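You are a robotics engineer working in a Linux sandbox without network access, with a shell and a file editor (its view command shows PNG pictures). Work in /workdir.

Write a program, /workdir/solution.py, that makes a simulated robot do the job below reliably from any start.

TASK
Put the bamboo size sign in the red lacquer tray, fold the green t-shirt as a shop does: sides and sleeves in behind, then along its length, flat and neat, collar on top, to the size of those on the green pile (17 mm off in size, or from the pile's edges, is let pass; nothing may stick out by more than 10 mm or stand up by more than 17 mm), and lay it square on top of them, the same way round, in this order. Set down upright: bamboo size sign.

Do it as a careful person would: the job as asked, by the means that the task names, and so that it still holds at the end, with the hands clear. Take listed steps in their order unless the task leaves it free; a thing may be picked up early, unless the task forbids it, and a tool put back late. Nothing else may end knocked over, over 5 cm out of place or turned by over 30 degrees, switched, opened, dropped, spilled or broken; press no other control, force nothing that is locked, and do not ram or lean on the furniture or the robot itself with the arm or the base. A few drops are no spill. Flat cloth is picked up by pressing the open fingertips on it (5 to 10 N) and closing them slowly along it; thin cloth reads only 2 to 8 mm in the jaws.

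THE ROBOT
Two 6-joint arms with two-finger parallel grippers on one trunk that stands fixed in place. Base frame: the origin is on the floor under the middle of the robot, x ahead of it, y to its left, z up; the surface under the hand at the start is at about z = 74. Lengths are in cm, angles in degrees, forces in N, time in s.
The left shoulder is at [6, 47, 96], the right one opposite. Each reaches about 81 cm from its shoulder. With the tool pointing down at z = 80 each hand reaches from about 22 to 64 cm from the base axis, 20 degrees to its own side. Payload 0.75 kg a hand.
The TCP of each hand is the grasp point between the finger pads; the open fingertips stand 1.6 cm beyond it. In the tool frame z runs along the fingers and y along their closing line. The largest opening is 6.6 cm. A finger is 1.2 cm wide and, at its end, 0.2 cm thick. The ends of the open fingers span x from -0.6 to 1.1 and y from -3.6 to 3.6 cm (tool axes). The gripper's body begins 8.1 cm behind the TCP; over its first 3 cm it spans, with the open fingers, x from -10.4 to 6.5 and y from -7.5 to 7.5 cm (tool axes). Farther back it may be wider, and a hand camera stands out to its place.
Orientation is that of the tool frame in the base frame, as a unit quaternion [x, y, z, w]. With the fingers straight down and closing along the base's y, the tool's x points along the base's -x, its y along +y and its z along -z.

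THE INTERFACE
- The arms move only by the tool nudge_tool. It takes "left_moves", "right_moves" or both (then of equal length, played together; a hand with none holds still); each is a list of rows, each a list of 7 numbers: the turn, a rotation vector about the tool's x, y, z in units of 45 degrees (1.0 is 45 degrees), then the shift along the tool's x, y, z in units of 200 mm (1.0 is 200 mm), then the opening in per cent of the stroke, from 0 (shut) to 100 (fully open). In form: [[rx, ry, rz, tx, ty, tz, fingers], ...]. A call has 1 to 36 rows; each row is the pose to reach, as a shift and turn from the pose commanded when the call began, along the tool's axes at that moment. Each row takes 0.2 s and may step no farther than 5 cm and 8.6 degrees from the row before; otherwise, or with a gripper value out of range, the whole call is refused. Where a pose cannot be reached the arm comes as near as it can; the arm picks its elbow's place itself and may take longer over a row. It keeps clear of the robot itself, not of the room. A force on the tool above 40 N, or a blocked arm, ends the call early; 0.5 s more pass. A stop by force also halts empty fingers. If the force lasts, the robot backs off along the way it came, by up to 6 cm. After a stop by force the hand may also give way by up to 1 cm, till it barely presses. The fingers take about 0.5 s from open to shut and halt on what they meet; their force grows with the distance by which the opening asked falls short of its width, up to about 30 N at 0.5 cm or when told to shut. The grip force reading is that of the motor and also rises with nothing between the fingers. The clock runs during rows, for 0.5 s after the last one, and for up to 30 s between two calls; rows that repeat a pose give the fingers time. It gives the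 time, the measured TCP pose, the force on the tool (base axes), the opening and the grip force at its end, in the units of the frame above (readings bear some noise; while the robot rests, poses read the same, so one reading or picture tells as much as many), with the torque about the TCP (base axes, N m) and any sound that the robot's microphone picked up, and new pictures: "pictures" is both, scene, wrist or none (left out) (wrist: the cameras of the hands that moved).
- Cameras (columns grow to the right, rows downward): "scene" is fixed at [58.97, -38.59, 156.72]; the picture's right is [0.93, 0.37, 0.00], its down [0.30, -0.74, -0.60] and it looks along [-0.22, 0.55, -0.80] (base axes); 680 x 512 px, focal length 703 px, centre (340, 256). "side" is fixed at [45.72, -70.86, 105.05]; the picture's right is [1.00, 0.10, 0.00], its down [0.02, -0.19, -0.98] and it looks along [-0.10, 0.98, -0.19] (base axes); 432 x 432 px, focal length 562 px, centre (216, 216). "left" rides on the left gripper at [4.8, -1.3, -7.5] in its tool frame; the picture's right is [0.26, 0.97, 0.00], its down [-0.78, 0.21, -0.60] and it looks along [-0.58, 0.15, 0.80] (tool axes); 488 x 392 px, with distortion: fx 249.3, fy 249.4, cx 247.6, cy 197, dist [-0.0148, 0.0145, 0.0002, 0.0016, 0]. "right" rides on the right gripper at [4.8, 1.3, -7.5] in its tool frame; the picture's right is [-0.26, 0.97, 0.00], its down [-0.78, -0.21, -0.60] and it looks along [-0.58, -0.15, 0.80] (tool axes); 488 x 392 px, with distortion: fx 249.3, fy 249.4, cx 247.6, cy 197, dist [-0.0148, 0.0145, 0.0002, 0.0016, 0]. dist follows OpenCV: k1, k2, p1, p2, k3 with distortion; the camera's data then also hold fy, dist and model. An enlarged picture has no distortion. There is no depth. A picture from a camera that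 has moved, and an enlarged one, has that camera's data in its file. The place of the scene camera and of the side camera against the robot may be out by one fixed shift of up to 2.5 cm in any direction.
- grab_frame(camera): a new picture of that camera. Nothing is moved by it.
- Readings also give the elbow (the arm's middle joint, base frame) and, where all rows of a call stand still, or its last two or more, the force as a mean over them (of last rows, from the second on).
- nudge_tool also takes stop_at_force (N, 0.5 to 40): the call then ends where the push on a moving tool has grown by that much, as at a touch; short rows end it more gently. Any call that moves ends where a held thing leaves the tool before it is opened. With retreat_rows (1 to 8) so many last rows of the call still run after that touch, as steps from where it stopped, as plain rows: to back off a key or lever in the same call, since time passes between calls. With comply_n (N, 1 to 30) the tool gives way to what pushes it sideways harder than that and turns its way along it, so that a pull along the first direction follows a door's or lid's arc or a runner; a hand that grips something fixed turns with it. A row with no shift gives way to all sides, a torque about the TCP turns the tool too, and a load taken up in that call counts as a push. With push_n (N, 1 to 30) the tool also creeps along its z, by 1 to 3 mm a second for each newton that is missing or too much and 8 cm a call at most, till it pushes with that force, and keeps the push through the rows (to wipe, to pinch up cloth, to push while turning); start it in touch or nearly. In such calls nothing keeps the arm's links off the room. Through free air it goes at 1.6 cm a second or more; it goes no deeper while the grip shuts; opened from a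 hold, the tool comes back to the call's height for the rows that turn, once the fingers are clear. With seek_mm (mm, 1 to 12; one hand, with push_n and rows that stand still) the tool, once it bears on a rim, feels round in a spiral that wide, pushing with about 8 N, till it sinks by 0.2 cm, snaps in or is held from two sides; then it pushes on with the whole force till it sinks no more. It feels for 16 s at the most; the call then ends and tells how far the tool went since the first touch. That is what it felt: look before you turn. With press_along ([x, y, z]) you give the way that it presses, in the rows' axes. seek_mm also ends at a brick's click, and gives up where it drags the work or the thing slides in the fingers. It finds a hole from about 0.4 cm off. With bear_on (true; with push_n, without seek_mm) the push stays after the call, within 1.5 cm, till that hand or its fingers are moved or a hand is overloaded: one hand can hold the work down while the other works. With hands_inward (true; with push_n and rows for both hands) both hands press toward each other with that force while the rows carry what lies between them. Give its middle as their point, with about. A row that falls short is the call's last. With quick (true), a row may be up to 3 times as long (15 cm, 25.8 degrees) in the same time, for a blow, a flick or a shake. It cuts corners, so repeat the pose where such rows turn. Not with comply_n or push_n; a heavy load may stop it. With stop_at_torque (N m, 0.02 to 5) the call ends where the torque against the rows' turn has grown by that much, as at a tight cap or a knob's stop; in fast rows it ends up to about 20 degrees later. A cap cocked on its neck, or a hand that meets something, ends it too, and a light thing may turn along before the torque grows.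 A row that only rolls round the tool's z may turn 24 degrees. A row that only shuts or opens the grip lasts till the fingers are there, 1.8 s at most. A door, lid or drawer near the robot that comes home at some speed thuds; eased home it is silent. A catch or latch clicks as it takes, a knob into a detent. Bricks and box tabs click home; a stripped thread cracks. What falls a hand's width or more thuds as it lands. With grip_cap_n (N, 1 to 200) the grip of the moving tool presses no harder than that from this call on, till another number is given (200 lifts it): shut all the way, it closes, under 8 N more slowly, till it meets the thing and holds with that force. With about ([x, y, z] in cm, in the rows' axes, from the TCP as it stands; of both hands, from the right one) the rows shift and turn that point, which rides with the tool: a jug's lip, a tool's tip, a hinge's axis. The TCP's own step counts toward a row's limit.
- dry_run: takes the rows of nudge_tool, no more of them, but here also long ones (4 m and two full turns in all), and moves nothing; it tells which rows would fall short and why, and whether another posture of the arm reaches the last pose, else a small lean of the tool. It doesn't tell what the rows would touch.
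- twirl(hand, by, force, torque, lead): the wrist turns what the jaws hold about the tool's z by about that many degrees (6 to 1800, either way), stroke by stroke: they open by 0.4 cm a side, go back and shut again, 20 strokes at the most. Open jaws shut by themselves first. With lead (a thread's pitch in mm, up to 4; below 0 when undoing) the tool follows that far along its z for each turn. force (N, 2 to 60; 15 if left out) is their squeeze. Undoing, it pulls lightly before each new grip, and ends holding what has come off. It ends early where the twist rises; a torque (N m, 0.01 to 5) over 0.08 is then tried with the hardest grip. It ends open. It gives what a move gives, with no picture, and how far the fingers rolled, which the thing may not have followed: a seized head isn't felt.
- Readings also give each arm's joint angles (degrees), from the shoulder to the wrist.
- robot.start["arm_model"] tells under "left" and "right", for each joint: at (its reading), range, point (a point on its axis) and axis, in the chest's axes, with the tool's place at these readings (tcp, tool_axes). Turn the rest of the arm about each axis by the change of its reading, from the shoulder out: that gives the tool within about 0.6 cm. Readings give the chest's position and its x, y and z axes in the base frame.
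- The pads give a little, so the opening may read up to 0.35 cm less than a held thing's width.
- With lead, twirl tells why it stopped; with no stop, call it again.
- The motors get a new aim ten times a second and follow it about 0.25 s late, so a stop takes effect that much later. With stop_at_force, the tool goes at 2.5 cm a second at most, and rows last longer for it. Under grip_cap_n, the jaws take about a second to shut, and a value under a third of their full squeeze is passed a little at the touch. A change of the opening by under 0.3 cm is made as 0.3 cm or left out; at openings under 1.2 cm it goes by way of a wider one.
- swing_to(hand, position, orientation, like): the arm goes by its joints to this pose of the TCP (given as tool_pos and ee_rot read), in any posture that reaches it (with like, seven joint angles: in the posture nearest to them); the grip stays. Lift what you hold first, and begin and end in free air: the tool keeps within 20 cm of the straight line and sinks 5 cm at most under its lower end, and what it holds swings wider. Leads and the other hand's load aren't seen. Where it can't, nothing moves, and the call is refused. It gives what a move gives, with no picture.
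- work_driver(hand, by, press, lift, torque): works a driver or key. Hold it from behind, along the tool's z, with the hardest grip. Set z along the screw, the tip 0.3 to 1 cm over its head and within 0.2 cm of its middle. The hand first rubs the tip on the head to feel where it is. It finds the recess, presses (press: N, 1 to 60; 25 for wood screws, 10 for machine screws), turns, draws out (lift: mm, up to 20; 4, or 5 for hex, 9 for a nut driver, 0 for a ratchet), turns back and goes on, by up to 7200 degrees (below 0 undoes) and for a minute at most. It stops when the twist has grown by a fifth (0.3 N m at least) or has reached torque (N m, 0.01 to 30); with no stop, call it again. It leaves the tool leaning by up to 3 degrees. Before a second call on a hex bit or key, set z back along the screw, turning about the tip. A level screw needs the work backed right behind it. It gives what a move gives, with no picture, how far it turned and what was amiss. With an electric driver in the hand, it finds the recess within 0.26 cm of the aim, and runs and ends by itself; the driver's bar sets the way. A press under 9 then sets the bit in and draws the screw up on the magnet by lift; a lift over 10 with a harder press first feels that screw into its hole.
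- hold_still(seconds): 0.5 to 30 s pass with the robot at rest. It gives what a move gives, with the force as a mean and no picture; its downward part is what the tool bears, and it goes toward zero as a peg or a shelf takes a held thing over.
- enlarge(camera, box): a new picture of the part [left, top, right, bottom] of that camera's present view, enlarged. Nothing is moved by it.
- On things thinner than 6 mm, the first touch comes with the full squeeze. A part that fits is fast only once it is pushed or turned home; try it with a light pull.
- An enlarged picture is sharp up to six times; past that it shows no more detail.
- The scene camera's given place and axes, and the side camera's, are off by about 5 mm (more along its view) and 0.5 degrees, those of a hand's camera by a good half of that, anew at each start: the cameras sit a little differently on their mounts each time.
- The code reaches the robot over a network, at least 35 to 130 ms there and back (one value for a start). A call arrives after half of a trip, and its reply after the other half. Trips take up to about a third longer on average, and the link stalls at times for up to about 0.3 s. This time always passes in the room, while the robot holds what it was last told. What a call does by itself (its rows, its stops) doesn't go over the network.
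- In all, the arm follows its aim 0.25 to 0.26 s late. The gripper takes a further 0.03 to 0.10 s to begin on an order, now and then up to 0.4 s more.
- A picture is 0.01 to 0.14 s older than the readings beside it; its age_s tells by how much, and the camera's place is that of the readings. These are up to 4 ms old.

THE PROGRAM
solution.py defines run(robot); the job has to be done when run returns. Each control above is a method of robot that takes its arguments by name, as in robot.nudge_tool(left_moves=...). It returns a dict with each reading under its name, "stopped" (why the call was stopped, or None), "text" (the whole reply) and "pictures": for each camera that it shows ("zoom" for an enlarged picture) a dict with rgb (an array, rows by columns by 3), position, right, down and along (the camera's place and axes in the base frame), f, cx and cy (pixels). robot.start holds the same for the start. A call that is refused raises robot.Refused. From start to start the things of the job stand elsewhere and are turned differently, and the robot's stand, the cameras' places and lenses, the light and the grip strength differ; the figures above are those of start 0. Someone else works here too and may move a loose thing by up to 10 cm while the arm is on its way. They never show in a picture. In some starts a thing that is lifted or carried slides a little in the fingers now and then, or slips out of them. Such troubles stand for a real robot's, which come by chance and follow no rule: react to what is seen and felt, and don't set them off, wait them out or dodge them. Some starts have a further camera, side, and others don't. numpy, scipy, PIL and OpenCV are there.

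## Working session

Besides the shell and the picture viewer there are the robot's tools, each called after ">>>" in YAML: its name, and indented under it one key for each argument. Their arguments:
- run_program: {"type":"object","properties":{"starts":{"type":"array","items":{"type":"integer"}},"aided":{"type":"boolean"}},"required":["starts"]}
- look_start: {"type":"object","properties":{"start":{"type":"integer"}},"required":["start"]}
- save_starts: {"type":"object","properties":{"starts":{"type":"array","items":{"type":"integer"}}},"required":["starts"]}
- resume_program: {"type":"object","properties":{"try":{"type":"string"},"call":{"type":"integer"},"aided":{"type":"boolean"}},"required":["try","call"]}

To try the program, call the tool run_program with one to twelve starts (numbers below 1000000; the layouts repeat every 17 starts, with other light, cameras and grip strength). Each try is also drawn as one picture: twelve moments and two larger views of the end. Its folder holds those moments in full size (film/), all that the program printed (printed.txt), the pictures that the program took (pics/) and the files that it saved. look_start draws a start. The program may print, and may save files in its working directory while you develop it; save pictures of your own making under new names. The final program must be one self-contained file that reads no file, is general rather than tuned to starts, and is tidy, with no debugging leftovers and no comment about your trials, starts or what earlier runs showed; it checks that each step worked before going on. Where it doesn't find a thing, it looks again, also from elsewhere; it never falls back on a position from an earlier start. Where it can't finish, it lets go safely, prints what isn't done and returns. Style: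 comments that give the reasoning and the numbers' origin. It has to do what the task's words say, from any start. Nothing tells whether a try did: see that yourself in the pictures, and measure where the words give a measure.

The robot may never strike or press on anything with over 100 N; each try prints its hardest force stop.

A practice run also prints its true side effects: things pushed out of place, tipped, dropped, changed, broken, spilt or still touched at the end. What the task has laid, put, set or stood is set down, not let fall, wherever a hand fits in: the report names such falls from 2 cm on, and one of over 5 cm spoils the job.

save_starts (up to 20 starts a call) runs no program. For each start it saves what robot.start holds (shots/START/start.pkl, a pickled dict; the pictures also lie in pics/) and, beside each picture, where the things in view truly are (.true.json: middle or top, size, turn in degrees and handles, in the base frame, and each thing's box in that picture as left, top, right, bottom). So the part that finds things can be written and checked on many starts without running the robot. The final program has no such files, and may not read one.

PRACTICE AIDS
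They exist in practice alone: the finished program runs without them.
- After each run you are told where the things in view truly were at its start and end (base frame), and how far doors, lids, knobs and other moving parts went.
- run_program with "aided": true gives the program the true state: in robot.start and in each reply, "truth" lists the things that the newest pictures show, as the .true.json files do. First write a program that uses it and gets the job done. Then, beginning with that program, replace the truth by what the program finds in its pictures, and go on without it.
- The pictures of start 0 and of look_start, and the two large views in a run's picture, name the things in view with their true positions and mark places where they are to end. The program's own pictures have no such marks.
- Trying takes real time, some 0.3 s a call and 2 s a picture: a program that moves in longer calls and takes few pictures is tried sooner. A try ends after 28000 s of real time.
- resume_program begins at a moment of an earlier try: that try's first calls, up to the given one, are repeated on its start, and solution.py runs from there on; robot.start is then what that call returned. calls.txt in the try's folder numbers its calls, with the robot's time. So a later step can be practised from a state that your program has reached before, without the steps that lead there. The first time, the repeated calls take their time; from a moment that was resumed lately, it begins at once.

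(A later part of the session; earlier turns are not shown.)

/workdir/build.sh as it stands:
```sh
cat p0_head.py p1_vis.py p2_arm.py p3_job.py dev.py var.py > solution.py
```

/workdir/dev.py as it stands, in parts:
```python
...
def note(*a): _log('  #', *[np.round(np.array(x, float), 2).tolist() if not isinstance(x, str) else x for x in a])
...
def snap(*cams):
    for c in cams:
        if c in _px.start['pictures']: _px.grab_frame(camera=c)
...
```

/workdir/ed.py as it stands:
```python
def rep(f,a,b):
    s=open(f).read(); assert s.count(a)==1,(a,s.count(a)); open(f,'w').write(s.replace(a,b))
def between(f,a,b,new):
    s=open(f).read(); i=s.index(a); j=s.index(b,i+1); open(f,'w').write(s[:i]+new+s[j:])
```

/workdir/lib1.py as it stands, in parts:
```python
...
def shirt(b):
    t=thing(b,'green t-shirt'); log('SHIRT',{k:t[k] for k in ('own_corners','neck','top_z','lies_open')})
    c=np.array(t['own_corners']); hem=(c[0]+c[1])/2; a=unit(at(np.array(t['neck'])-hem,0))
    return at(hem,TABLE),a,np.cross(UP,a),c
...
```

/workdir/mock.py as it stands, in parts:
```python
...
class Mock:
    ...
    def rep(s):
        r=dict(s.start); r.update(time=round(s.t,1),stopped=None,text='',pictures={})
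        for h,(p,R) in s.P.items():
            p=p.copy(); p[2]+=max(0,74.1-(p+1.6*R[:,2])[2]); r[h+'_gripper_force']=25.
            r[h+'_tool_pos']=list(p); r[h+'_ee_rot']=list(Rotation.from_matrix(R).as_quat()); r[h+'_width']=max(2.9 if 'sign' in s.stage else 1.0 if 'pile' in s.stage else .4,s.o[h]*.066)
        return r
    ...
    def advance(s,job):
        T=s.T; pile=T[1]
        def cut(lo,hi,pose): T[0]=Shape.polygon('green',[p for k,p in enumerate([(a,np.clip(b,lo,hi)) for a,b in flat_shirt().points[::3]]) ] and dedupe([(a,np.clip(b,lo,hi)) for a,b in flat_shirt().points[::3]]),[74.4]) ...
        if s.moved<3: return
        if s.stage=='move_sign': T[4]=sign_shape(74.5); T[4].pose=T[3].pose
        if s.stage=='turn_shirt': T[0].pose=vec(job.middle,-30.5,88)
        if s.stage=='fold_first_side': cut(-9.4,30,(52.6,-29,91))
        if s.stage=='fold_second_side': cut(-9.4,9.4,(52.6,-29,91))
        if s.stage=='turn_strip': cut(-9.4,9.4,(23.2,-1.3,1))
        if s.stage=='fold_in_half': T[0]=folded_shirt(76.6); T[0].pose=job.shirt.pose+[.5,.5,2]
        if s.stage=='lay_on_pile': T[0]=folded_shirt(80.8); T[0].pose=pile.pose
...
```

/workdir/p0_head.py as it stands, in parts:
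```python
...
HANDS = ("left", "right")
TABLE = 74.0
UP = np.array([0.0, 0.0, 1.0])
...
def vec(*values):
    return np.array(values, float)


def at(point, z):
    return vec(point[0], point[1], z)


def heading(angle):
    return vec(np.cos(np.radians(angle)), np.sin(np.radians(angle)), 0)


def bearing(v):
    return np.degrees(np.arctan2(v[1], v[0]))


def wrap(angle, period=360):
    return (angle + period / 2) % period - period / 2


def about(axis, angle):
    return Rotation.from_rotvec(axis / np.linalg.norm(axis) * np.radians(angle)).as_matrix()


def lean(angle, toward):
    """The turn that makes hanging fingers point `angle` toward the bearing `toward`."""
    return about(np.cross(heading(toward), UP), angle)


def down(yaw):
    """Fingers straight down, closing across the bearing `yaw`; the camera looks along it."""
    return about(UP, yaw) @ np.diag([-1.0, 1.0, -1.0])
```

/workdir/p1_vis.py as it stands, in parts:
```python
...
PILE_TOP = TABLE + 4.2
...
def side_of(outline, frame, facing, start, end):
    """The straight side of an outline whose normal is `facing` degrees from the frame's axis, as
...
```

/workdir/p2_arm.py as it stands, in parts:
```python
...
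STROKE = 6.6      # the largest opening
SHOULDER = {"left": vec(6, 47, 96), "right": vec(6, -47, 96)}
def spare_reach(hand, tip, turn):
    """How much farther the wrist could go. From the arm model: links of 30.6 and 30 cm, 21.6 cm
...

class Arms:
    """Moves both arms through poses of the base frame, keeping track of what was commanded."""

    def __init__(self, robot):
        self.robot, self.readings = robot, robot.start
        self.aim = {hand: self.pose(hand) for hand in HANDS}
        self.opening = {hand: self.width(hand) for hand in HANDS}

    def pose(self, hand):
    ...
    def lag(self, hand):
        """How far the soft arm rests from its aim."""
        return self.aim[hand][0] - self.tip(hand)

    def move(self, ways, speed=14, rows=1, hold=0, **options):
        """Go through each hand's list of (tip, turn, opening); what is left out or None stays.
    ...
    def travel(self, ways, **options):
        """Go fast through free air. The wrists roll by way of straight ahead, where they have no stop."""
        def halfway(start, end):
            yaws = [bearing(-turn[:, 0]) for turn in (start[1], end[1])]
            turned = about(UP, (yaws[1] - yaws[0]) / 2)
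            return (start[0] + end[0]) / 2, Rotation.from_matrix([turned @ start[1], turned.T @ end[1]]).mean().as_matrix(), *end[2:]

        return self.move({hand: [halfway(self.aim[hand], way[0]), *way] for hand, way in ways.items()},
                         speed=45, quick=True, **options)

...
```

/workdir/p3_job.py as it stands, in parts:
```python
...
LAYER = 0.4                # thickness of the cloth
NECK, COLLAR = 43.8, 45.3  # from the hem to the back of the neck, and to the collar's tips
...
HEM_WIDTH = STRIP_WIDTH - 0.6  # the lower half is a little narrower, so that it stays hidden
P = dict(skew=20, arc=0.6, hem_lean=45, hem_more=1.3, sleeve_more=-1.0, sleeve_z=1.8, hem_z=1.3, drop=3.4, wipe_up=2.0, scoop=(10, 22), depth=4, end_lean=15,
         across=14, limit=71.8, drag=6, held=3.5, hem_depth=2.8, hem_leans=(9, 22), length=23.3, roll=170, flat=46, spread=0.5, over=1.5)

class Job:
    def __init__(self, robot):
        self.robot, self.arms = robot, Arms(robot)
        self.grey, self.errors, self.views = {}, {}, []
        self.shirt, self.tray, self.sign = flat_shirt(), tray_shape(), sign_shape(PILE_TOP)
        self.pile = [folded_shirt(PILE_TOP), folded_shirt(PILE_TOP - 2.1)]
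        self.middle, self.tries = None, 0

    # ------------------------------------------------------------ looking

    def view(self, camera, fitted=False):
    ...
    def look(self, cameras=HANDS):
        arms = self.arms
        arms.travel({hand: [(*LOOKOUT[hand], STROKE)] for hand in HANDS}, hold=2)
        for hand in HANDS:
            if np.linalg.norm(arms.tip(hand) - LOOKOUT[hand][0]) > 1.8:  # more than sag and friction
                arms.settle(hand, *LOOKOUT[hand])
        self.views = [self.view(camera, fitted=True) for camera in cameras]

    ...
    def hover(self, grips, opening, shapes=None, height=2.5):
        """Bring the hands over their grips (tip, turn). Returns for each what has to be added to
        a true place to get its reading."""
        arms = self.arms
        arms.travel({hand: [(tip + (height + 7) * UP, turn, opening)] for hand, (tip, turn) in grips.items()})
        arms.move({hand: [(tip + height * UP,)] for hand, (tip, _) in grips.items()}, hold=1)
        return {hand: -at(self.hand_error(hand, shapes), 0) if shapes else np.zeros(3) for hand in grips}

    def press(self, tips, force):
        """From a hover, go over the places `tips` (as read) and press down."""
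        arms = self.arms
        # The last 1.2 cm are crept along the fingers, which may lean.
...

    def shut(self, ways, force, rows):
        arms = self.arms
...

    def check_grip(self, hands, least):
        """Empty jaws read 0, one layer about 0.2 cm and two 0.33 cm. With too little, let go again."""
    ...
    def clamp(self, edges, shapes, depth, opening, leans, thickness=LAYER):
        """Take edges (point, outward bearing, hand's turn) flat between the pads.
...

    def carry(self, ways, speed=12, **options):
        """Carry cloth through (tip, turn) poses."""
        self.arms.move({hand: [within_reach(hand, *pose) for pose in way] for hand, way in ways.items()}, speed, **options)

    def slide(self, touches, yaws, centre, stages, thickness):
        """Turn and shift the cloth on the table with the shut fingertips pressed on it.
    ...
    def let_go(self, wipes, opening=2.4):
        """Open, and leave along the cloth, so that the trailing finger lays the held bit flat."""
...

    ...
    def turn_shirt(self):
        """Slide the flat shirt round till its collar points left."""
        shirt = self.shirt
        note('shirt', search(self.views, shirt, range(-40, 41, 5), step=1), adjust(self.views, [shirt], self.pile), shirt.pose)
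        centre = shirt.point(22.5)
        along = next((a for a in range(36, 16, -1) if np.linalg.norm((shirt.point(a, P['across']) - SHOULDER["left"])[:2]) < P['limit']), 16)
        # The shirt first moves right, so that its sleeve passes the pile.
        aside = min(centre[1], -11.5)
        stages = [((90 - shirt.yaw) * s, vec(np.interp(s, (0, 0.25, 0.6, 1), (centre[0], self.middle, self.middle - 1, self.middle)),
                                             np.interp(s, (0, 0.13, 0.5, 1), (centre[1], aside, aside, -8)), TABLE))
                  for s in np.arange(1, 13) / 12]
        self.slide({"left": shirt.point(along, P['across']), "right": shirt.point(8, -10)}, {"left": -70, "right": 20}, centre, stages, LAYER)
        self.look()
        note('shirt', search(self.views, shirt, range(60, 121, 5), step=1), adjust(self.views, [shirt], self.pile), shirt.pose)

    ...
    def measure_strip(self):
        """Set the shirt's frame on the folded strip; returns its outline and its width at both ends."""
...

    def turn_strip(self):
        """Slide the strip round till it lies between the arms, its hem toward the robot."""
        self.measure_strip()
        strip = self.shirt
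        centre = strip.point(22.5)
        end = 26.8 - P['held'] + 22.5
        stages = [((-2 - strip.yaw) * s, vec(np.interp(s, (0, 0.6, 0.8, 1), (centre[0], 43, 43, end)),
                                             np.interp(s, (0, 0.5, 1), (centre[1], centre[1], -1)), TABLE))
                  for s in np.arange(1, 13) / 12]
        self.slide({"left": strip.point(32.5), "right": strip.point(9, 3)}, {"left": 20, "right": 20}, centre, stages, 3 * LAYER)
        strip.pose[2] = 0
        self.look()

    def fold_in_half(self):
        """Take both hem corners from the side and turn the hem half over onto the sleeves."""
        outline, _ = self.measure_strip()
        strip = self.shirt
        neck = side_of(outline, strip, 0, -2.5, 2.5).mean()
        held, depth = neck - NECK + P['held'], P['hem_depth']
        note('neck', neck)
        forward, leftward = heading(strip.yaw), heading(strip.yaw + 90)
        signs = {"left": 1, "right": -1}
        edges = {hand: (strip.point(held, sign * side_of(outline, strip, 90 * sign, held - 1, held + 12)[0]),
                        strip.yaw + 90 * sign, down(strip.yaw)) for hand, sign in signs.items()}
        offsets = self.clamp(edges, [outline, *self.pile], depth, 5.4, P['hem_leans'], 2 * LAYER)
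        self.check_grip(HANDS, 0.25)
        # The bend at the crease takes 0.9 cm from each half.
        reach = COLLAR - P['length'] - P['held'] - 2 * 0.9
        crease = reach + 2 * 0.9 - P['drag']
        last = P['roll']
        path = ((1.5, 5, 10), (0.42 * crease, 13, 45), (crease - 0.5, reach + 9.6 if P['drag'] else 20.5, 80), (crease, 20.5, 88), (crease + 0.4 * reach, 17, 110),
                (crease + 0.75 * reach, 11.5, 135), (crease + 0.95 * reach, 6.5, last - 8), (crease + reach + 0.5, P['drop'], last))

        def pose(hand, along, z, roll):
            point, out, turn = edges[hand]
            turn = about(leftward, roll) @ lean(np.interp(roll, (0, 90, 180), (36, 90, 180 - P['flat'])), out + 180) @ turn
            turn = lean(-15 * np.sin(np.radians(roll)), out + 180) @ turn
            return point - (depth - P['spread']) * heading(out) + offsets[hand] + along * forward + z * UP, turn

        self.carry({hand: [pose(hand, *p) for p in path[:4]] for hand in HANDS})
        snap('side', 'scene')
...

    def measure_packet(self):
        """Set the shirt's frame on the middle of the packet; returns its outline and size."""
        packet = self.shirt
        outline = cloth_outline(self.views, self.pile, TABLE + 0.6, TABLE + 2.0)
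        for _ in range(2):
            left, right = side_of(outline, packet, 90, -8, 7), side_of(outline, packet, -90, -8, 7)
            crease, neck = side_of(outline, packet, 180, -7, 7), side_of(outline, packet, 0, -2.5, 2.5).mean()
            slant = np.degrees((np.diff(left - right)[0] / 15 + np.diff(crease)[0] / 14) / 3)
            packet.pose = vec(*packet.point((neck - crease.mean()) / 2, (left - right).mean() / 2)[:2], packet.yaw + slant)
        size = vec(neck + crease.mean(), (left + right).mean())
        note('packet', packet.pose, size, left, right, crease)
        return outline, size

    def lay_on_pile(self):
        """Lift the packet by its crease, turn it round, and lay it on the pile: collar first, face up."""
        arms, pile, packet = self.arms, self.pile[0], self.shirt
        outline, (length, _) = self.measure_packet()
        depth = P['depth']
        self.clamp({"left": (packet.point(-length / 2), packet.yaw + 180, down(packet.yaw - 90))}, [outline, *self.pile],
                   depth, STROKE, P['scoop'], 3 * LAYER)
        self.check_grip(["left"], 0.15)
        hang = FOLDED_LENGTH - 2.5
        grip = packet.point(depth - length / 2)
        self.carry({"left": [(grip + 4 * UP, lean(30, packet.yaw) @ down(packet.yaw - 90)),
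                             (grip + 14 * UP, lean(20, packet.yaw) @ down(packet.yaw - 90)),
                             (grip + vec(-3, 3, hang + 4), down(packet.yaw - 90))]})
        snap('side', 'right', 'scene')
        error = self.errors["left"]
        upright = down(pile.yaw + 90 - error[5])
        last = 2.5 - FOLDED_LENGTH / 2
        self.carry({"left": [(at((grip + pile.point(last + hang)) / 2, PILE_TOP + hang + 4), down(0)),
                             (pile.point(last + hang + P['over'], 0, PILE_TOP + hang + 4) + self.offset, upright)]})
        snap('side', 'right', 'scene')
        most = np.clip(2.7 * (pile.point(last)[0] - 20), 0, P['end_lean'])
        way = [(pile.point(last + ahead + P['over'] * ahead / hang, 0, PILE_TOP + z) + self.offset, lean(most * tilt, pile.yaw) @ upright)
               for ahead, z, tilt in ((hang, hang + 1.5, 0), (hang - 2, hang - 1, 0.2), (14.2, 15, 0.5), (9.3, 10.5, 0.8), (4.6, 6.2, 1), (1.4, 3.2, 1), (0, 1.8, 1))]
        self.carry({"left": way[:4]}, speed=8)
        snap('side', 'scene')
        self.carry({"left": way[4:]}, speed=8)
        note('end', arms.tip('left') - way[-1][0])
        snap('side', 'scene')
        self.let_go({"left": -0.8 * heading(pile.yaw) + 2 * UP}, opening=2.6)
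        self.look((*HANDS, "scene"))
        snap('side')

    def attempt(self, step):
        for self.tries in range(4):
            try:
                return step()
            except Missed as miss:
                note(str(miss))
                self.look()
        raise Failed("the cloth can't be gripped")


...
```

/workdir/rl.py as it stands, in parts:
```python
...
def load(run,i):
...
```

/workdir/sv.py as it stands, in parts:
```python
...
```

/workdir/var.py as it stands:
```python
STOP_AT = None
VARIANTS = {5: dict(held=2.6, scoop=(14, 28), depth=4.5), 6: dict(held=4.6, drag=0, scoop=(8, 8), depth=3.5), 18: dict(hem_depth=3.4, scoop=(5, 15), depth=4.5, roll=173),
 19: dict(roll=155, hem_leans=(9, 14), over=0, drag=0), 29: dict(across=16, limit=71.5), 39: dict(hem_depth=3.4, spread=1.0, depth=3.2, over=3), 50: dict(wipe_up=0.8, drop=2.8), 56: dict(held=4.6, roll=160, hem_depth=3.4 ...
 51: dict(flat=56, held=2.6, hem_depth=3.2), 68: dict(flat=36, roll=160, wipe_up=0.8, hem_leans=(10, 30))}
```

View /workdir/v/a.jpg

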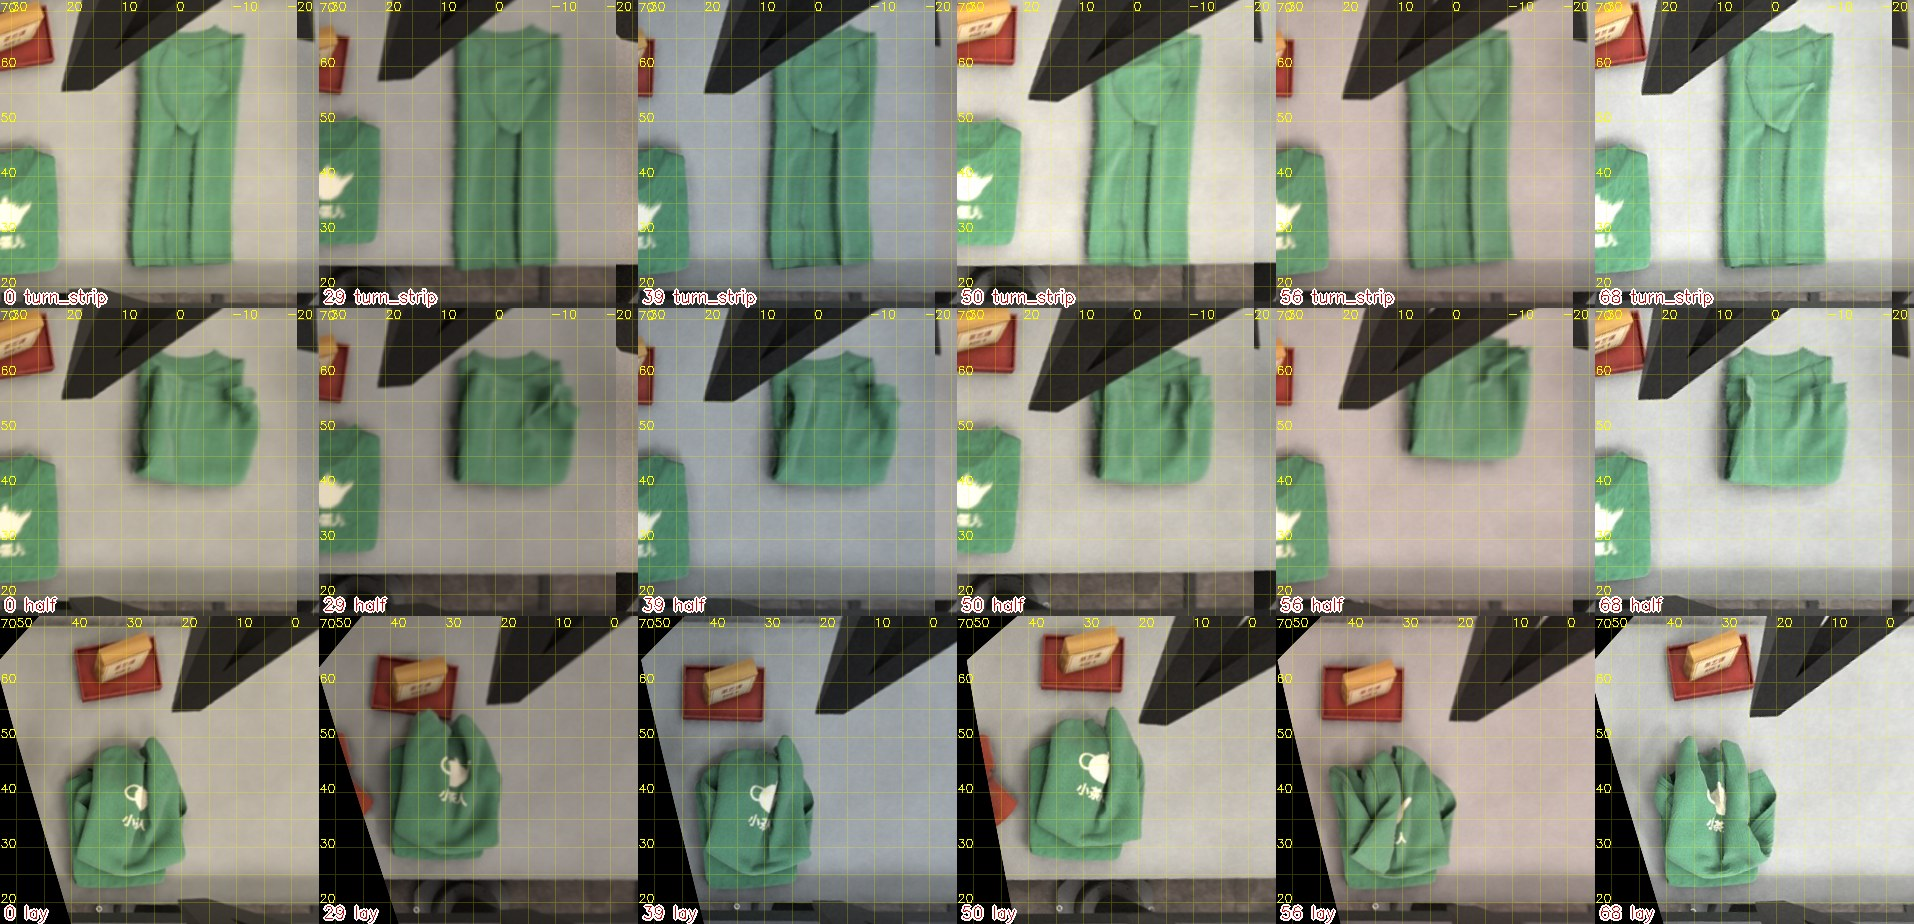

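```bash
cd /workdir && for d in runs/009_* runs/010_* runs/011_*; do echo -n "$d "; head -1 $d/log.txt | grep -o "'scoop': ([0-9, ]*)"; done; ls runs/012_start68; grep -n "lay_on_pile.clamp.shut" runs/010_*/log.txt runs/011_*/log.txt | cut -c1-170
```

```text
runs/009_start0 'scoop': (14, 40)
runs/009_start13 'scoop': (14, 40)
runs/009_start14 'scoop': (14, 40)
runs/009_start15 'scoop': (14, 40)
runs/009_start18 'scoop': (14, 40)
runs/009_start19 'scoop': (14, 40)
runs/009_start29 'scoop': (14, 40)
runs/009_start44 'scoop': (14, 40)
runs/009_start5 'scoop': (14, 40)
runs/009_start50 'scoop': (14, 40)
runs/009_start6 'scoop': (14, 40)
runs/009_start8 'scoop': (14, 40)
runs/010_start0 'scoop': (14, 40)
runs/010_start18 'scoop': (14, 40)
runs/010_start19 'scoop': (14, 40)
runs/010_start29 'scoop': (14, 40)
runs/010_start39 'scoop': (14, 40)
runs/010_start44 'scoop': (14, 40)
runs/010_start5 'scoop': (14, 40)
runs/010_start6 'scoop': (14, 40)
runs/011_start0 'scoop': (14, 28)
runs/011_start18 'scoop': (14, 28)
runs/011_start19 'scoop': (14, 28)
runs/011_start29 'scoop': (14, 28)
runs/011_start39 'scoop': (14, 28)
runs/011_start44 'scoop': (14, 28)
runs/011_start5 'scoop': (14, 28)
runs/011_start6 'scoop': (10, 22)
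calls.txt
film
film.png
log.pkl
log.txt
pics
printed.txt
solution.py
runs/010_start0/log.txt:91:[102] lay_on_pile.clamp.shut t=126.5 | l [33.4, 3.2, 75.2] F=[0, -1, 4] w=0.78 g=14
runs/010_start18/log.txt:108:[102] lay_on_pile.clamp.shut t=123.4 | l [32.0, 13.5, 77.4] F=[1, -1, 3] w=0.0 g=19
runs/010_start19/log.txt:91:[102] lay_on_pile.clamp.shut t=120.2 | l [32.7, 3.9, 74.9] F=[0, -1, 3] w=0.83 g=12
runs/010_start29/log.txt:91:[102] lay_on_pile.clamp.shut t=125.3 | l [40.3, 2.3, 74.5] F=[1, 1, 9] w=0.57 g=6
runs/010_start39/log.txt:91:[102] lay_on_pile.clamp.shut t=118.5 | l [33.3, 4.3, 75.3] F=[0, -1, 5] w=0.66 g=9
runs/010_start5/log.txt:91:[102] lay_on_pile.clamp.shut t=126.8 | l [33.2, 4.5, 75.4] F=[1, -1, 4] w=0.48 g=6
runs/010_start6/log.txt:91:[102] lay_on_pile.clamp.shut t=129.3 | l [34.7, 1.9, 75.0] F=[0, 0, 3] w=0.67 g=10
runs/011_start0/log.txt:92:[98] lay_on_pile.clamp.shut t=119.8 | l [25.3, -2.8, 78.3] F=[1, -2, 2] w=5.51 g=0
runs/011_start0/log.txt:94:[99] lay_on_pile.clamp.shut t=120.8 | l [25.2, -2.8, 78.3] F=[0, 1, 2] w=0.0 g=24
runs/011_start18/log.txt:92:[99] lay_on_pile.clamp.shut t=118.9 | l [27.6, 0.2, 75.2] F=[0, 1, 3] w=5.49 g=0
runs/011_start18/log.txt:94:[100] lay_on_pile.clamp.shut t=120.0 | l [27.7, 0.3, 75.1] F=[2, -3, 1] w=0.0 g=18
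runs/011_start19/log.txt:91:[98] lay_on_pile.clamp.shut t=121.8 | l [27.8, -1.5, 75.8] F=[2, -2, 2] w=5.49 g=0
runs/011_start19/log.txt:93:[99] lay_on_pile.clamp.shut t=122.9 | l [27.7, -1.5, 75.7] F=[1, -3, 2] w=0.0 g=20
runs/011_start29/log.txt:92:[98] lay_on_pile.clamp.shut t=124.3 | l [25.4, -3.1, 77.8] F=[0, -1, 2] w=5.49 g=0
runs/011_start29/log.txt:94:[99] lay_on_pile.clamp.shut t=125.5 | l [25.4, -2.8, 77.6] F=[-2, 4, 2] w=0.0 g=26
runs/011_start39/log.txt:91:[98] lay_on_pile.clamp.shut t=115.4 | l [27.4, -4.2, 76.1] F=[0, 4, 2] w=5.46 g=0
runs/011_start39/log.txt:93:[99] lay_on_pile.clamp.shut t=116.3 | l [27.4, -4.2, 76.0] F=[-1, 1, 2] w=0.0 g=21
runs/011_start5/log.txt:91:[98] lay_on_pile.clamp.shut t=123.2 | l [27.2, -3.6, 76.2] F=[1, -2, 2] w=5.51 g=0
runs/011_start5/log.txt:93:[99] lay_on_pile.clamp.shut t=124.3 | l [27.2, -3.6, 76.2] F=[0, 1, 1] w=0.0 g=26
runs/011_start6/log.txt:90:[98] lay_on_pile.clamp.shut t=130.3 | l [31.3, -1.7, 74.0] F=[0, 0, 5] w=0.0 g=17
```

```bash
cd /workdir && python3 sv.py 12 68 4 480 77 78 80 81 83 86 97 98
```

```text
(no output)
```

View /workdir/v/a.jpg

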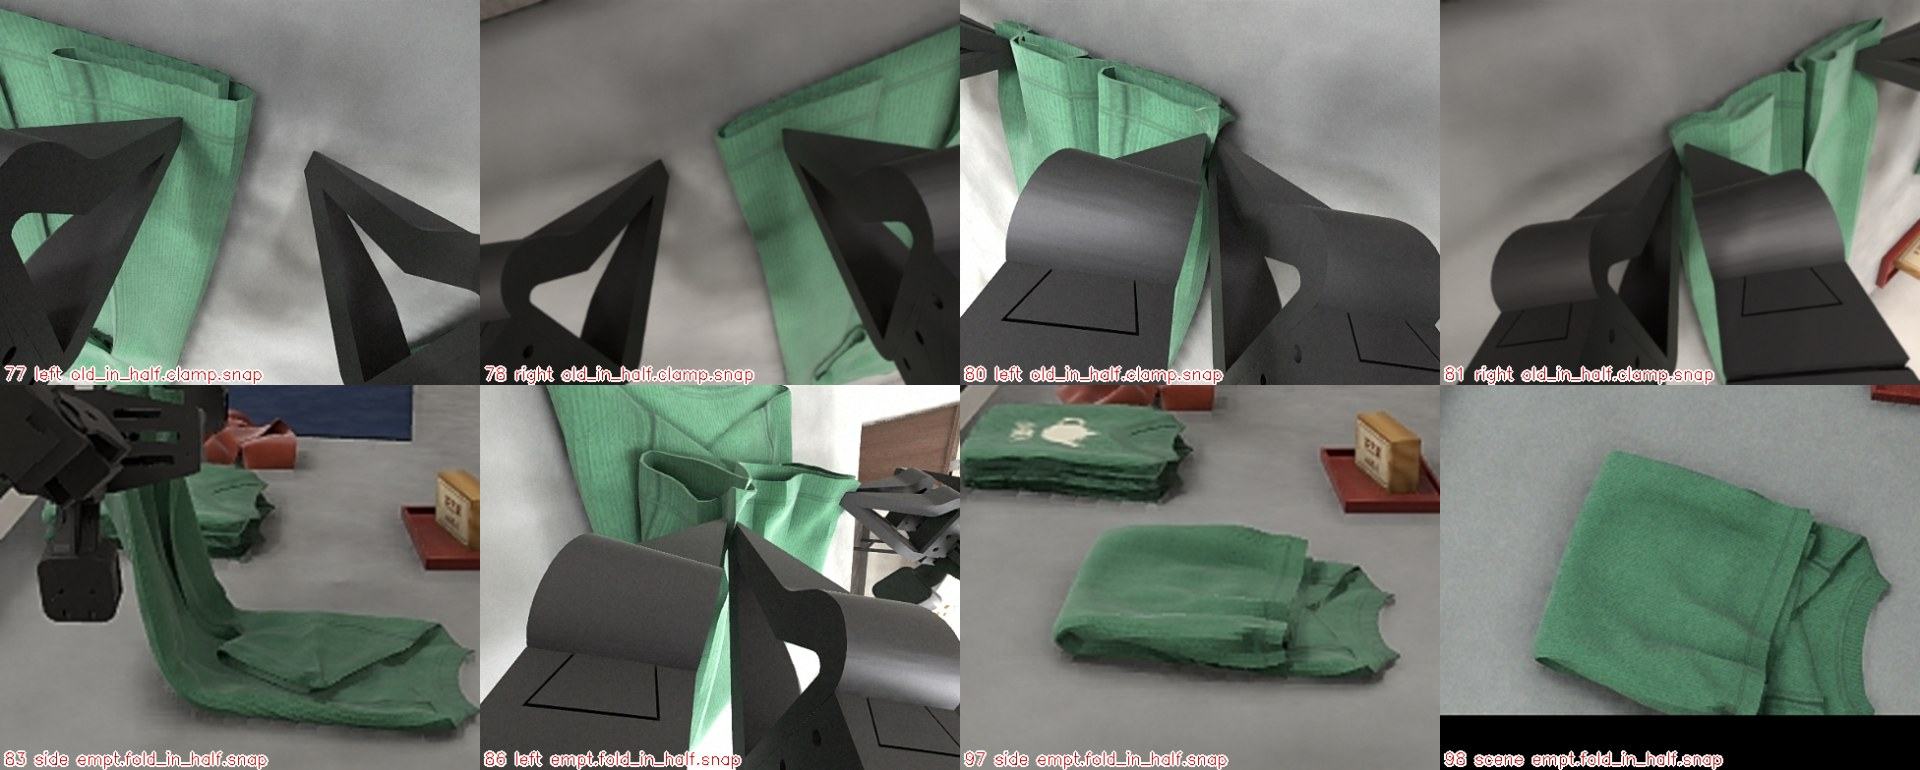

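```bash
cd /workdir && cp p3_job.py old/p3_job_012.py && cat > /tmp/e.py <<'EOF'
import sys; sys.path.insert(0,'/workdir')
from ed import *
f='p3_job.py'
between(f,"P = dict(","\n\nclass Job",'''SIDES = {"left": 1, "right": -1}
P = dict(skew=20, arc=0.6, hem_lean=45, hem_more=1.3, sleeve_more=-1.0, sleeve_z=1.8, hem_z=1.3, drop=3.4, wipe_up=0.8, tilt=9,
         held=4.5, hem_depth=2.8, hem_leans=(11, 30), gap=2.3, roll=160, flat=36, spread=0.8,
         grip='clamp', leans=(14, 40), depth=3.6, inside=2.8, twist=12, pull=1.0, bulge=1.8, end_z=2.0, end_flat=28, end_roll=172, touch=0.5)
''')
rep(f,"P['across']) - SHOULDER[\"left\"])[:2]) < P['limit'])","16) - SHOULDER[\"left\"])[:2]) < 71.5)")
rep(f,"shirt.point(along, P['across'])","shirt.point(along, 16)")
rep(f,"    def carry(self, ways,",'''    def scoop(self, edges, shapes, depth, leans):
        """Slide the lower finger under the edges (point, outward bearing, hand's turn), and shut."""
        arms = self.arms

        def pose(hand, inward, opening=STROKE, angle=leans[0]):
            point, out, turn = edges[hand]
            tip = point - (inward + opening / 2 * np.cos(np.radians(angle))) * heading(out)
            return at(tip, TABLE + opening / 2 * np.sin(np.radians(angle))), lean(angle, out + 180) @ turn

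        grips = {hand: pose(hand, -2) for hand in edges}
        offsets = self.hover(grips, STROKE, shapes)
        self.press({hand: grips[hand][0] + offsets[hand] for hand in edges}, 2)
        low = {hand: at(offsets[hand], arms.aim[hand][0][2] - grips[hand][0][2]) for hand in edges}
        arms.move({hand: [(pose(hand, depth + 0.5)[0] + low[hand],)] for hand in edges}, speed=5, hold=1)
        snap(*edges, 'side')
        arms.move({hand: [(pose(hand, depth, 0, leans[1])[0] + low[hand] + 1.0 * UP, pose(hand, depth, 0, leans[1])[1], 0)] for hand in edges}, rows=5, hold=1)
        snap(*edges)
        return offsets

    def carry(self, ways,''')
between(f,"    def turn_strip","    def measure_packet",'''    def turn_strip(self):
        """Slide the strip round till it lies between the arms, its collar toward the robot."""
        self.measure_strip()
        strip = self.shirt
        centre = strip.point(22.5)
        stages = [((180 - strip.yaw) * s, vec(np.interp(s, (0, 0.5, 0.8, 1), (centre[0], 44, 43, 38)),
                                              np.interp(s, (0, 0.4, 1), (centre[1], centre[1], 0)), TABLE))
                  for s in np.arange(1, 13) / 12]
        self.slide({"left": strip.point(32, 3), "right": strip.point(11, -4)}, {"left": -90, "right": 10}, centre, stages, 3 * LAYER)
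        strip.pose[2] = 180
        self.look()

    def fold_in_half(self):
        """Take both hem corners from the side and turn the hem half over onto the sleeves."""
        outline, _ = self.measure_strip()
        strip = self.shirt
        held, depth = P['held'], P['hem_depth']
        ahead = wrap(strip.yaw - 180)
        forward, leftward = heading(ahead), heading(ahead + 90)
        edges = {hand: (strip.point(held, -side * side_of(outline, strip, -90 * side, held - 1, held + 12)[0]),
                        ahead + 90 * side, lean(P['tilt'], ahead) @ down(ahead)) for hand, side in SIDES.items()}
        offsets = self.clamp(edges, [outline, *self.pile], depth, 5.4, P['hem_leans'], 2 * LAYER)
        self.check_grip(HANDS, 0.15)
        # Places are counted from where the collar's tips are to lie.
        start = strip.point(held)[0] - 26.5
        end, last = P['gap'] + held, P['roll']
        path = ((start - 1.2, 5, 10), (start - 3, 13, 45), (26.2, 29.8 - held, 80), (24.5, 20, 88), (0.6 * 23.5 + 0.4 * end, 16.5, 110),
                (0.25 * 23.5 + 0.75 * end, 11.5, 135), (end + 1.3, 6.5, last - 8), (end, P['drop'], last))

        def pose(hand, place, z, roll):
            point, out, turn = edges[hand]
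            turn = about(leftward, -roll) @ lean(np.interp(roll, (0, 90, 180), (36, 90, 180 - P['flat'])), out + 180) @ turn
            turn = lean(-15 * np.sin(np.radians(roll)), out + 180) @ turn
            return point - (depth - P['spread']) * heading(out) + offsets[hand] + (place - start) * forward + z * UP, turn

        self.carry({hand: [pose(hand, *p) for p in path[:4]] for hand in HANDS})
        snap('side', 'scene')
        self.carry({hand: [pose(hand, *p) for p in path[4:7]] for hand in HANDS})
        self.carry({hand: [pose(hand, *p) for p in path[7:]] for hand in HANDS}, speed=6)
        self.let_go({hand: 3.6 * side * leftward + P['wipe_up'] * UP for hand, side in SIDES.items()})
        # The wrists are near the end of their roll, and have to go back the way they came.
        self.arms.move({hand: [(vec(x, side * y, TABLE + z), down(-side * yaw)) for x, y, z, yaw in ((38, 14, 19, 100), (38, 22, 28, 45))]
                        for hand, side in SIDES.items()}, speed=45, quick=True)
        self.shirt.pose = vec(*strip.point(held + start - 12)[:2], strip.yaw)
        note('packet aim', self.shirt.pose)
        self.look()
        snap('side', 'scene')

''')
between(f,"    def lay_on_pile","    def attempt",'''    def lay_on_pile(self):
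        """Lift the packet by both sides of its open end, and lay it over onto the pile: crease first, face up."""
        arms, pile, packet = self.arms, self.pile[0], self.shirt
        outline, (length, _) = self.measure_packet()
        hang, depth = NECK - 2.5 - length - P['inside'], P['depth']
        ahead = wrap(packet.yaw - 180)
        held = hang - length / 2
        half = {hand: side_of(outline, packet, -90 * side, held - 10, held + 1)[1] for hand, side in SIDES.items()}
        twists = {"left": 6, "right": P['twist']}
        edges = {hand: (packet.point(held, -side * half[hand]), ahead + 90 * side, lean(-twists[hand], ahead) @ down(packet.yaw))
                 for hand, side in SIDES.items()}
        arms.travel({hand: [(vec(38, side * 16, TABLE + 22), down(-side * 120))] for hand, side in SIDES.items()})
        if P['grip'] == 'clamp':
            offsets = self.clamp(edges, [outline, *self.pile], depth, STROKE, P['leans'], 4 * LAYER)
        else:
            offsets = self.scoop(edges, [outline, *self.pile], depth, P['leans'])
        self.check_grip(HANDS, 0.15)

        def pose(hand, middle, yaw, roll):
            side = SIDES[hand]
            turn = lean(np.interp(roll, (0, 90, 180), (45, 90, 180 - P['end_flat'])), -90 * side) @ lean(-twists[hand], 0) @ down(180)
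            turn = lean(-(8 + twists[hand]) * np.sin(np.radians(roll)), -90 * side) @ about(heading(90), roll) @ turn
            return middle + side * (half[hand] - depth + P['pull']) * heading(yaw + 90), about(UP, yaw) @ turn

        def ways(path, offsets):
            return {hand: [pose(hand, middle + offsets[hand], *rest) for middle, *rest in path] for hand in HANDS}

        high = PILE_TOP + hang + 3.5
        arms.move(ways([(packet.point(held - back, 0, TABLE + z), ahead, roll)
                        for back, z, roll in ((0.5, 4, 12), (3, 11, 45), (8, hang, 75), (8, high - TABLE, 90))], offsets), speed=10)
        snap('side', 'scene', 'left', 'right')
        offsets = {"left": at(self.offset, 0), "right": offsets["right"]}
        crease = -(length + COLLAR - NECK) / 2
        yaw = pile.yaw
        lay = [(pile.point(crease + P['touch'] * (1 - s) + hang * s + P['bulge'] * np.sin(np.pi * s), 0,
                           PILE_TOP + hang * (1 - s) + P['end_z'] * s + P['bulge'] * np.sin(np.pi * s)), yaw, 90 + (P['end_roll'] - 90) * s)
               for s in np.arange(0, 13) / 12]
        first = lay[0][0]
        first[0] = max(first[0], 21)
        arms.move(ways([(at(first + vec(4, -14, 0), high), yaw, 90), (at(first, high), yaw, 90)], offsets), speed=10, hold=2)
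        snap('side', 'scene', 'left', 'right')
        way = ways(lay, offsets)
        way["right"] = [stretched("right", *p) for p in way["right"]]
        both = next((k for k, p in enumerate(way["right"]) if spare_reach("right", *p) < 0.3), len(lay))
        note('both', both, way['right'][both - 1][0])
        arms.move({hand: way[hand][:both] for hand in HANDS}, speed=8)
        note('lag', *(arms.lag(h) for h in HANDS))
        snap('side', 'scene')
        arms.move({"right": [(None, None, 3)]})
        arms.move({"right": [(arms.aim["right"][0] - 5 * heading(yaw + 90),)]}, speed=8)
        snap('side', 'right')
        if both < len(lay):
            arms.move({"left": way["left"][both:]}, speed=8)
        snap('scene', 'right')
        self.let_go({"left": 5 * heading(yaw + 90) + 0.8 * UP}, opening=3)
        arms.move({"right": [(vec(36, 0, TABLE + 20), down(30))]}, speed=30, quick=True)
        self.look((*HANDS, "scene"))
        snap('side')

''')
f='p2_arm.py'
rep(f,"class Arms:",'''def stretched(hand, tip, turn):
    """The pose, with a level hand turned by up to 14 degrees toward the line of its outstretched arm."""
    elbow = SHOULDER[hand] + 30.25 * heading(bearing(tip - SHOULDER[hand])) + 4.6 * UP
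    axis = np.cross(turn[:, 2], tip - elbow)
    bend = np.degrees(np.arcsin(np.linalg.norm(axis) / np.linalg.norm(tip - elbow)))
    # A wrist that is nearly straight would have to spin.
    turns = [about(axis, angle) @ turn for angle in np.linspace(0, np.clip(bend - 9, 0, 14), 8)]
    return tip, max(turns, key=lambda t: min(spare_reach(hand, tip, t), 0.8))


class Arms:''')
rep(f,'''            yaws = [bearing(-turn[:, 0]) for turn in (start[1], end[1])]''','''            # A wrist has its stop where the hand looks back at its shoulder.
            free = -45 if hand == "left" else 45
            yaws = [wrap(bearing(-turn[:, 0]) - free) for turn in (start[1], end[1])]''')
rep(f,"def halfway(start, end):","def halfway(hand, start, end):")
rep(f,"[halfway(self.aim[hand], way[0])","[halfway(hand, self.aim[hand], way[0])")
rep('mock.py',"(23.2,-1.3,1)","(61,-0.5,179)")
open('var.py','w').write('''STOP_AT = None
VARIANTS = {5: dict(grip='scoop', leans=(55, 45), depth=3, pull=0.3)}
''')
EOF
python3 /tmp/e.py && sh build.sh && python3 mock.py q 0 5 6 8 10 12 16
```

```text
0 sim time 139 {'move_sign l wall': 1.3, 'fold_second_side l platform': 0.3, 'turn_strip hands': -0.7, 'fold_in_half l j6': -3.7, 'fold_in_half l pile': 0.2, 'fold_in_half r j6': -3.9, 'lay_on_pile l j6': -9.4, 'lay_on_pile l table': 1.2, 'lay_on_pile l pile': 0.5, 'lay_on_pile r jump': -4.5, 'lay_on_pile r j4': -40.6, 'lay_on_pile r j6': -29.0, 'lay_on_pile r j5': -2.0, 'lay_on_pile r sing': 0.7, 'lay_on_pile r reach': 1.5, 'lay_on_pile r table': 0.9}
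5 sim time 140 {'fold_second_side l platform': 0.3, 'turn_strip hands': -0.6, 'fold_in_half l j6': -3.7, 'fold_in_half l pile': 0.2, 'fold_in_half r j6': -3.8, 'lay_on_pile l jump': -2.8, 'lay_on_pile l j6': -16.1, 'lay_on_pile l table': -0.9, 'lay_on_pile l pile': -1.3, 'lay_on_pile r jump': -6.7, 'lay_on_pile r j4': -37.1, 'lay_on_pile r j6': -28.1, 'lay_on_pile r j5': -2.0, 'lay_on_pile r sing': 0.9, 'lay_on_pile r table': -1.1}
6 sim time 138 {'fold_second_side l platform': 0.3, 'turn_strip hands': -0.7, 'fold_in_half l j6': -3.7, 'fold_in_half l pile': 0.2, 'fold_in_half r j6': -3.9, 'lay_on_pile l j6': -9.5, 'lay_on_pile l table': 1.2, 'lay_on_pile l pile': 0.9, 'lay_on_pile r jump': -7.4, 'lay_on_pile r j4': -46.4, 'lay_on_pile r j6': -61.7, 'lay_on_pile r sing': 0.6, 'lay_on_pile r table': 0.9}
8 sim time 139 {'turn_shirt l platform': -0.9, 'turn_shirt r platform': 1.3, 'fold_second_side l platform': 0.3, 'fold_second_side r wall': 1.4, 'turn_strip hands': -0.6, 'turn_strip r wall': 0.6, 'fold_in_half l j6': -3.7, 'fold_in_half l pile': 0.2, 'fold_in_half r j6': -3.8, 'lay_on_pile l j6': -9.5, 'lay_on_pile l table': 1.2, 'lay_on_pile l pile': 1.1, 'lay_on_pile r jump': -8.0, 'lay_on_pile r j4': -46.7, 'lay_on_pile r j6': -61.7, 'lay_on_pile r sing': 1.7, 'lay_on_pile r table': 0.9}
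10 sim time 138 {'fold_second_side l platform': 0.3, 'turn_strip hands': -0.8, 'fold_in_half l j6': -3.8, 'fold_in_half l pile': -0.4, 'fold_in_half r j6': -3.9, 'lay_on_pile l j6': -9.6, 'lay_on_pile l table': 1.2, 'lay_on_pile l pile': -0.8, 'lay_on_pile r jump': -4.8, 'lay_on_pile r j6': -6.8, 'lay_on_pile r sing': 0.1, 'lay_on_pile r table': 0.9}
12 sim time 138 {'fold_second_side l platform': 0.3, 'turn_strip hands': -0.8, 'fold_in_half l j6': -3.8, 'fold_in_half l pile': -0.2, 'fold_in_half r j6': -3.8, 'lay_on_pile l j6': -9.5, 'lay_on_pile l table': 1.2, 'lay_on_pile l pile': 0.1, 'lay_on_pile r jump': -2.7, 'lay_on_pile r j4': -38.4, 'lay_on_pile r j6': -28.1, 'lay_on_pile r j5': -2.0, 'lay_on_pile r sing': 1.0, 'lay_on_pile r reach': 1.8, 'lay_on_pile r table': 0.9}
16 sim time 139 {'fold_second_side l platform': 0.3, 'turn_strip hands': -0.7, 'fold_in_half l j6': -3.9, 'fold_in_half l pile': -0.2, 'fold_in_half r j6': -3.9, 'lay_on_pile l j6': -9.5, 'lay_on_pile l table': 1.2, 'lay_on_pile l pile': 0.6, 'lay_on_pile r jump': -2.9, 'lay_on_pile r j4': -34.1, 'lay_on_pile r j6': -25.2, 'lay_on_pile r j5': -2.0, 'lay_on_pile r sing': 1.5, 'lay_on_pile r table': 0.9}
```

```bash
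cd /workdir && python3 -c "
import pickle
s=pickle.load(open('shots/0/start.pkl','rb'))
for h in ('left','right'):
    print(h,[ (j['at'],j['range']) for j in s['arm_model'][h]['joints']] if 'joints' in s['arm_model'][h] else s['arm_model'][h])
"; J=fold_in_halfl python3 mock.py q 0 | awk 'NR%3==0' | cut -c1-100; grep -n "joint angles" -m2 runs/012_start0/calls.txt | head -3; python3 -c "
from rl import *
L,S,P=load(11,0)
for k,l in enumerate(L):
    if 'half' in l[0] and 'left_moves' in l[1]: print(k,l[0],l[2]['left_joint angles'],l[2]['right_joint angles'])
"
```

```text
left {'at': [27.57, -5.85, 0.0, 110.79, -0.07, 76.19, 27.41], 'range': [[-175.0, 175.0], [-104.0, 70.0], [0.0, 0.0], [2.0, 178.0], [-175.0, 175.0], [-105.0, 126.0], [-175.0, 175.0]], 'point': [[6.0, 47.0, -4.8], [6.0, 47.0, 0.0], [6.0, 47.0, 0.0], [8.54, 45.67, 30.45], [25.67, 36.73, 25.29], [34.24, 32.26, 22.72], [34.06, 32.37, 12.24]], 'axis': [[0.0, 0.0, -1.0], [0.4628, 0.8865, 0.0], [0.0, 0.0, 0.0], [0.4628, 0.8865, 0.0], [-0.8565, 0.4472, 0.2578], [0.4631, 0.8863, 0.0012], [0.017, -0.0102, 0.9998]], 'slides': [False, False, False, False, False, False, False], 'tcp': [33.9, 32.46, 2.75], 'tool_axes': [[-0.9999, 0.0021, 0.0162], [0.0023, 0.9999, 0.0101], [-0.0162, 0.0102, -0.9998]]}
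right {'at': [62.11, 27.25, 0.0, 52.16, 0.03, 101.91, 61.73], 'range': [[-175.0, 175.0], [-104.0, 70.0], [0.0, 0.0], [2.0, 178.0], [-175.0, 175.0], [-105.0, 126.0], [-175.0, 175.0]], 'point': [[6.0, -47.0, -4.81], [6.0, -47.0, 0.0], [6.0, -47.0, 0.0], [14.9, -30.18, 23.94], [24.1, -12.8, 27.62], [28.7, -4.11, 29.45], [28.58, -4.33, 18.98]], 'axis': [[0.0, 0.0, 1.0], [-0.8839, 0.4678, 0.0], [0.0, 0.0, 0.0], [-0.8839, 0.4678, 0.0], [0.4598, 0.8688, 0.1837], [-0.8839, 0.4677, 0.0004], [-0.0112, -0.0202, -0.9997]], 'slides': [False, False, False, False, False, False, False], 'tcp': [28.48, -4.52, 9.48], 'tool_axes': [[-0.9999, -0.0058, 0.0105], [-0.006, 0.9998, -0.0202], [-0.0104, -0.0202, -0.9997]]}
[-28.  64.  68.  -7.  83.  18.] [ 43.6  23.9 100.1] [-0.01 -0.12 -0.99]
[-36.  23.  28.  -4.  71. -34.] [56.3  8.8 84.2] [ 0.15 -0.19 -0.97]
[-36.  18.  33.  -4.  62. -33.] [56.3  8.8 77.2] [ 0.15 -0.19 -0.97]
[-36.  17.  35.  -5.  59. -33.] [56.   8.8 75.4] [ 0.15 -0.19 -0.97]
[-36.  17.  35.  -5.  59. -33.] [56.   8.8 75.4] [ 0.15 -0.19 -0.97]
[-36.  17.  35.  -5.  59. -33.] [56.   8.8 75.4] [ 0.15 -0.19 -0.97]
[-35.  17.  38. -12.  52. -28.] [56.3  7.9 73.7] [ 0.15 -0.3  -0.94]
[-33.  18.  43. -25.  45. -18.] [56.3  6.6 73.3] [ 0.14 -0.45 -0.88]
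[-32.  28.  60. -46.  33.   4.] [55.4  6.7 77.2] [ 0.22 -0.59 -0.77]
[-31.  37.  76. -86.  26.  55.] [54.3  6.8 82.2] [ 0.35 -0.72 -0.6 ]
[ -30.   41.   86. -118.   37.  102.] [53.2  6.9 87. ] [ 0.4  -0.84 -0.36]
[ -26.   43.   82. -108.   50.  108.] [53.1  6.9 93.2] [ 0.27 -0.94 -0.22]
[-23.  42.  72. -98.  62. 112.] [53.   6.9 99.3] [ 0.1  -0.99 -0.12]
[-22.  36.  72. -98.  69. 125.] [51.3  6.9 94. ] [-0.01 -0.99 -0.11]
[-23.  35.  75. -91.  77. 141.] [45.5  7.1 91.4] [-0.21 -0.97 -0.14]
[-26.  35.  76. -80.  78. 156.] [40.7  7.3 88. ] [-0.38 -0.89 -0.26]
[-29.  35.  79. -70.  74. 171.] [36.8  7.4 83.8] [-0.46 -0.78 -0.43]
[-33.  36.  84. -65.  64. 182.] [34.4  7.5 79.5] [-0.43 -0.7  -0.58]
[-35.  36.  86. -65.  59. 187.] [33.6  7.5 77.4] [-0.4  -0.67 -0.63]
[-30.  43.  92. -62.  62. 187.] [33.7 11.4 80.6] [-0.4  -0.67 -0.63]
[-32.  57.  95. -52.  56. 159.] [34.6 12.3 86.9] [-0.25 -0.62 -0.75]
[-43.  62.  81.  -9.  63.  74.] [37.2 13.6 91.5] [ 0.   -0.19 -0.98]
[-41.  66.  72.  -0.  84.  23.] [38.  19.4 99. ] [-0.  0. -1.]
[-30.  84.  76.  -0.  98.  38.] [ 34.5  30.5 109. ] [-0.  0. -1.]
[-18.  93.  72.  -0. 112.  72.] [ 31.  39. 116.] [-0.  0. -1.]
72 fold_in_half.clamp.hover [31.1, 61.0, 0.0, 47.7, 15.0, 40.6, -10.6] [30.1, 62.0, 0.0, 46.0, 14.9, 46.0, -10.3]
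78 fold_in_half.clamp.shut [29.1, 64.3, 0.0, 50.5, 39.0, 37.4, -26.7] [27.5, 64.3, 0.0, 49.8, 38.9, 40.2, -26.9]
81 fold_in_half.carry [22.9, 41.9, 0.0, 82.2, 96.5, 66.9, -123.1] [21.5, 40.9, 0.0, 85.0, 97.0, 68.8, -124.8]
84 fold_in_half.carry [35.9, 41.4, 0.0, 99.6, 69.1, 53.3, -161.1] [34.6, 40.9, 0.0, 101.6, 70.0, 54.4, -163.7]
86 fold_in_half.let_go [35.9, 41.4, 0.0, 99.6, 68.8, 53.2, -161.1] [34.6, 40.9, 0.0, 101.8, 69.9, 54.0, -164.0]
88 fold_in_half.let_go.carry [33.3, 26.7, 0.0, 109.5, 63.7, 57.6, -156.2] [31.9, 25.6, 0.0, 112.5, 64.8, 57.9, -159.5]
89 fold_in_half.look.travel [18.4, -13.9, 0.0, 81.5, 0.2, 112.2, -72.3] [15.9, 0.5, 0.0, 72.0, 1.4, 107.8, -62.3]
```

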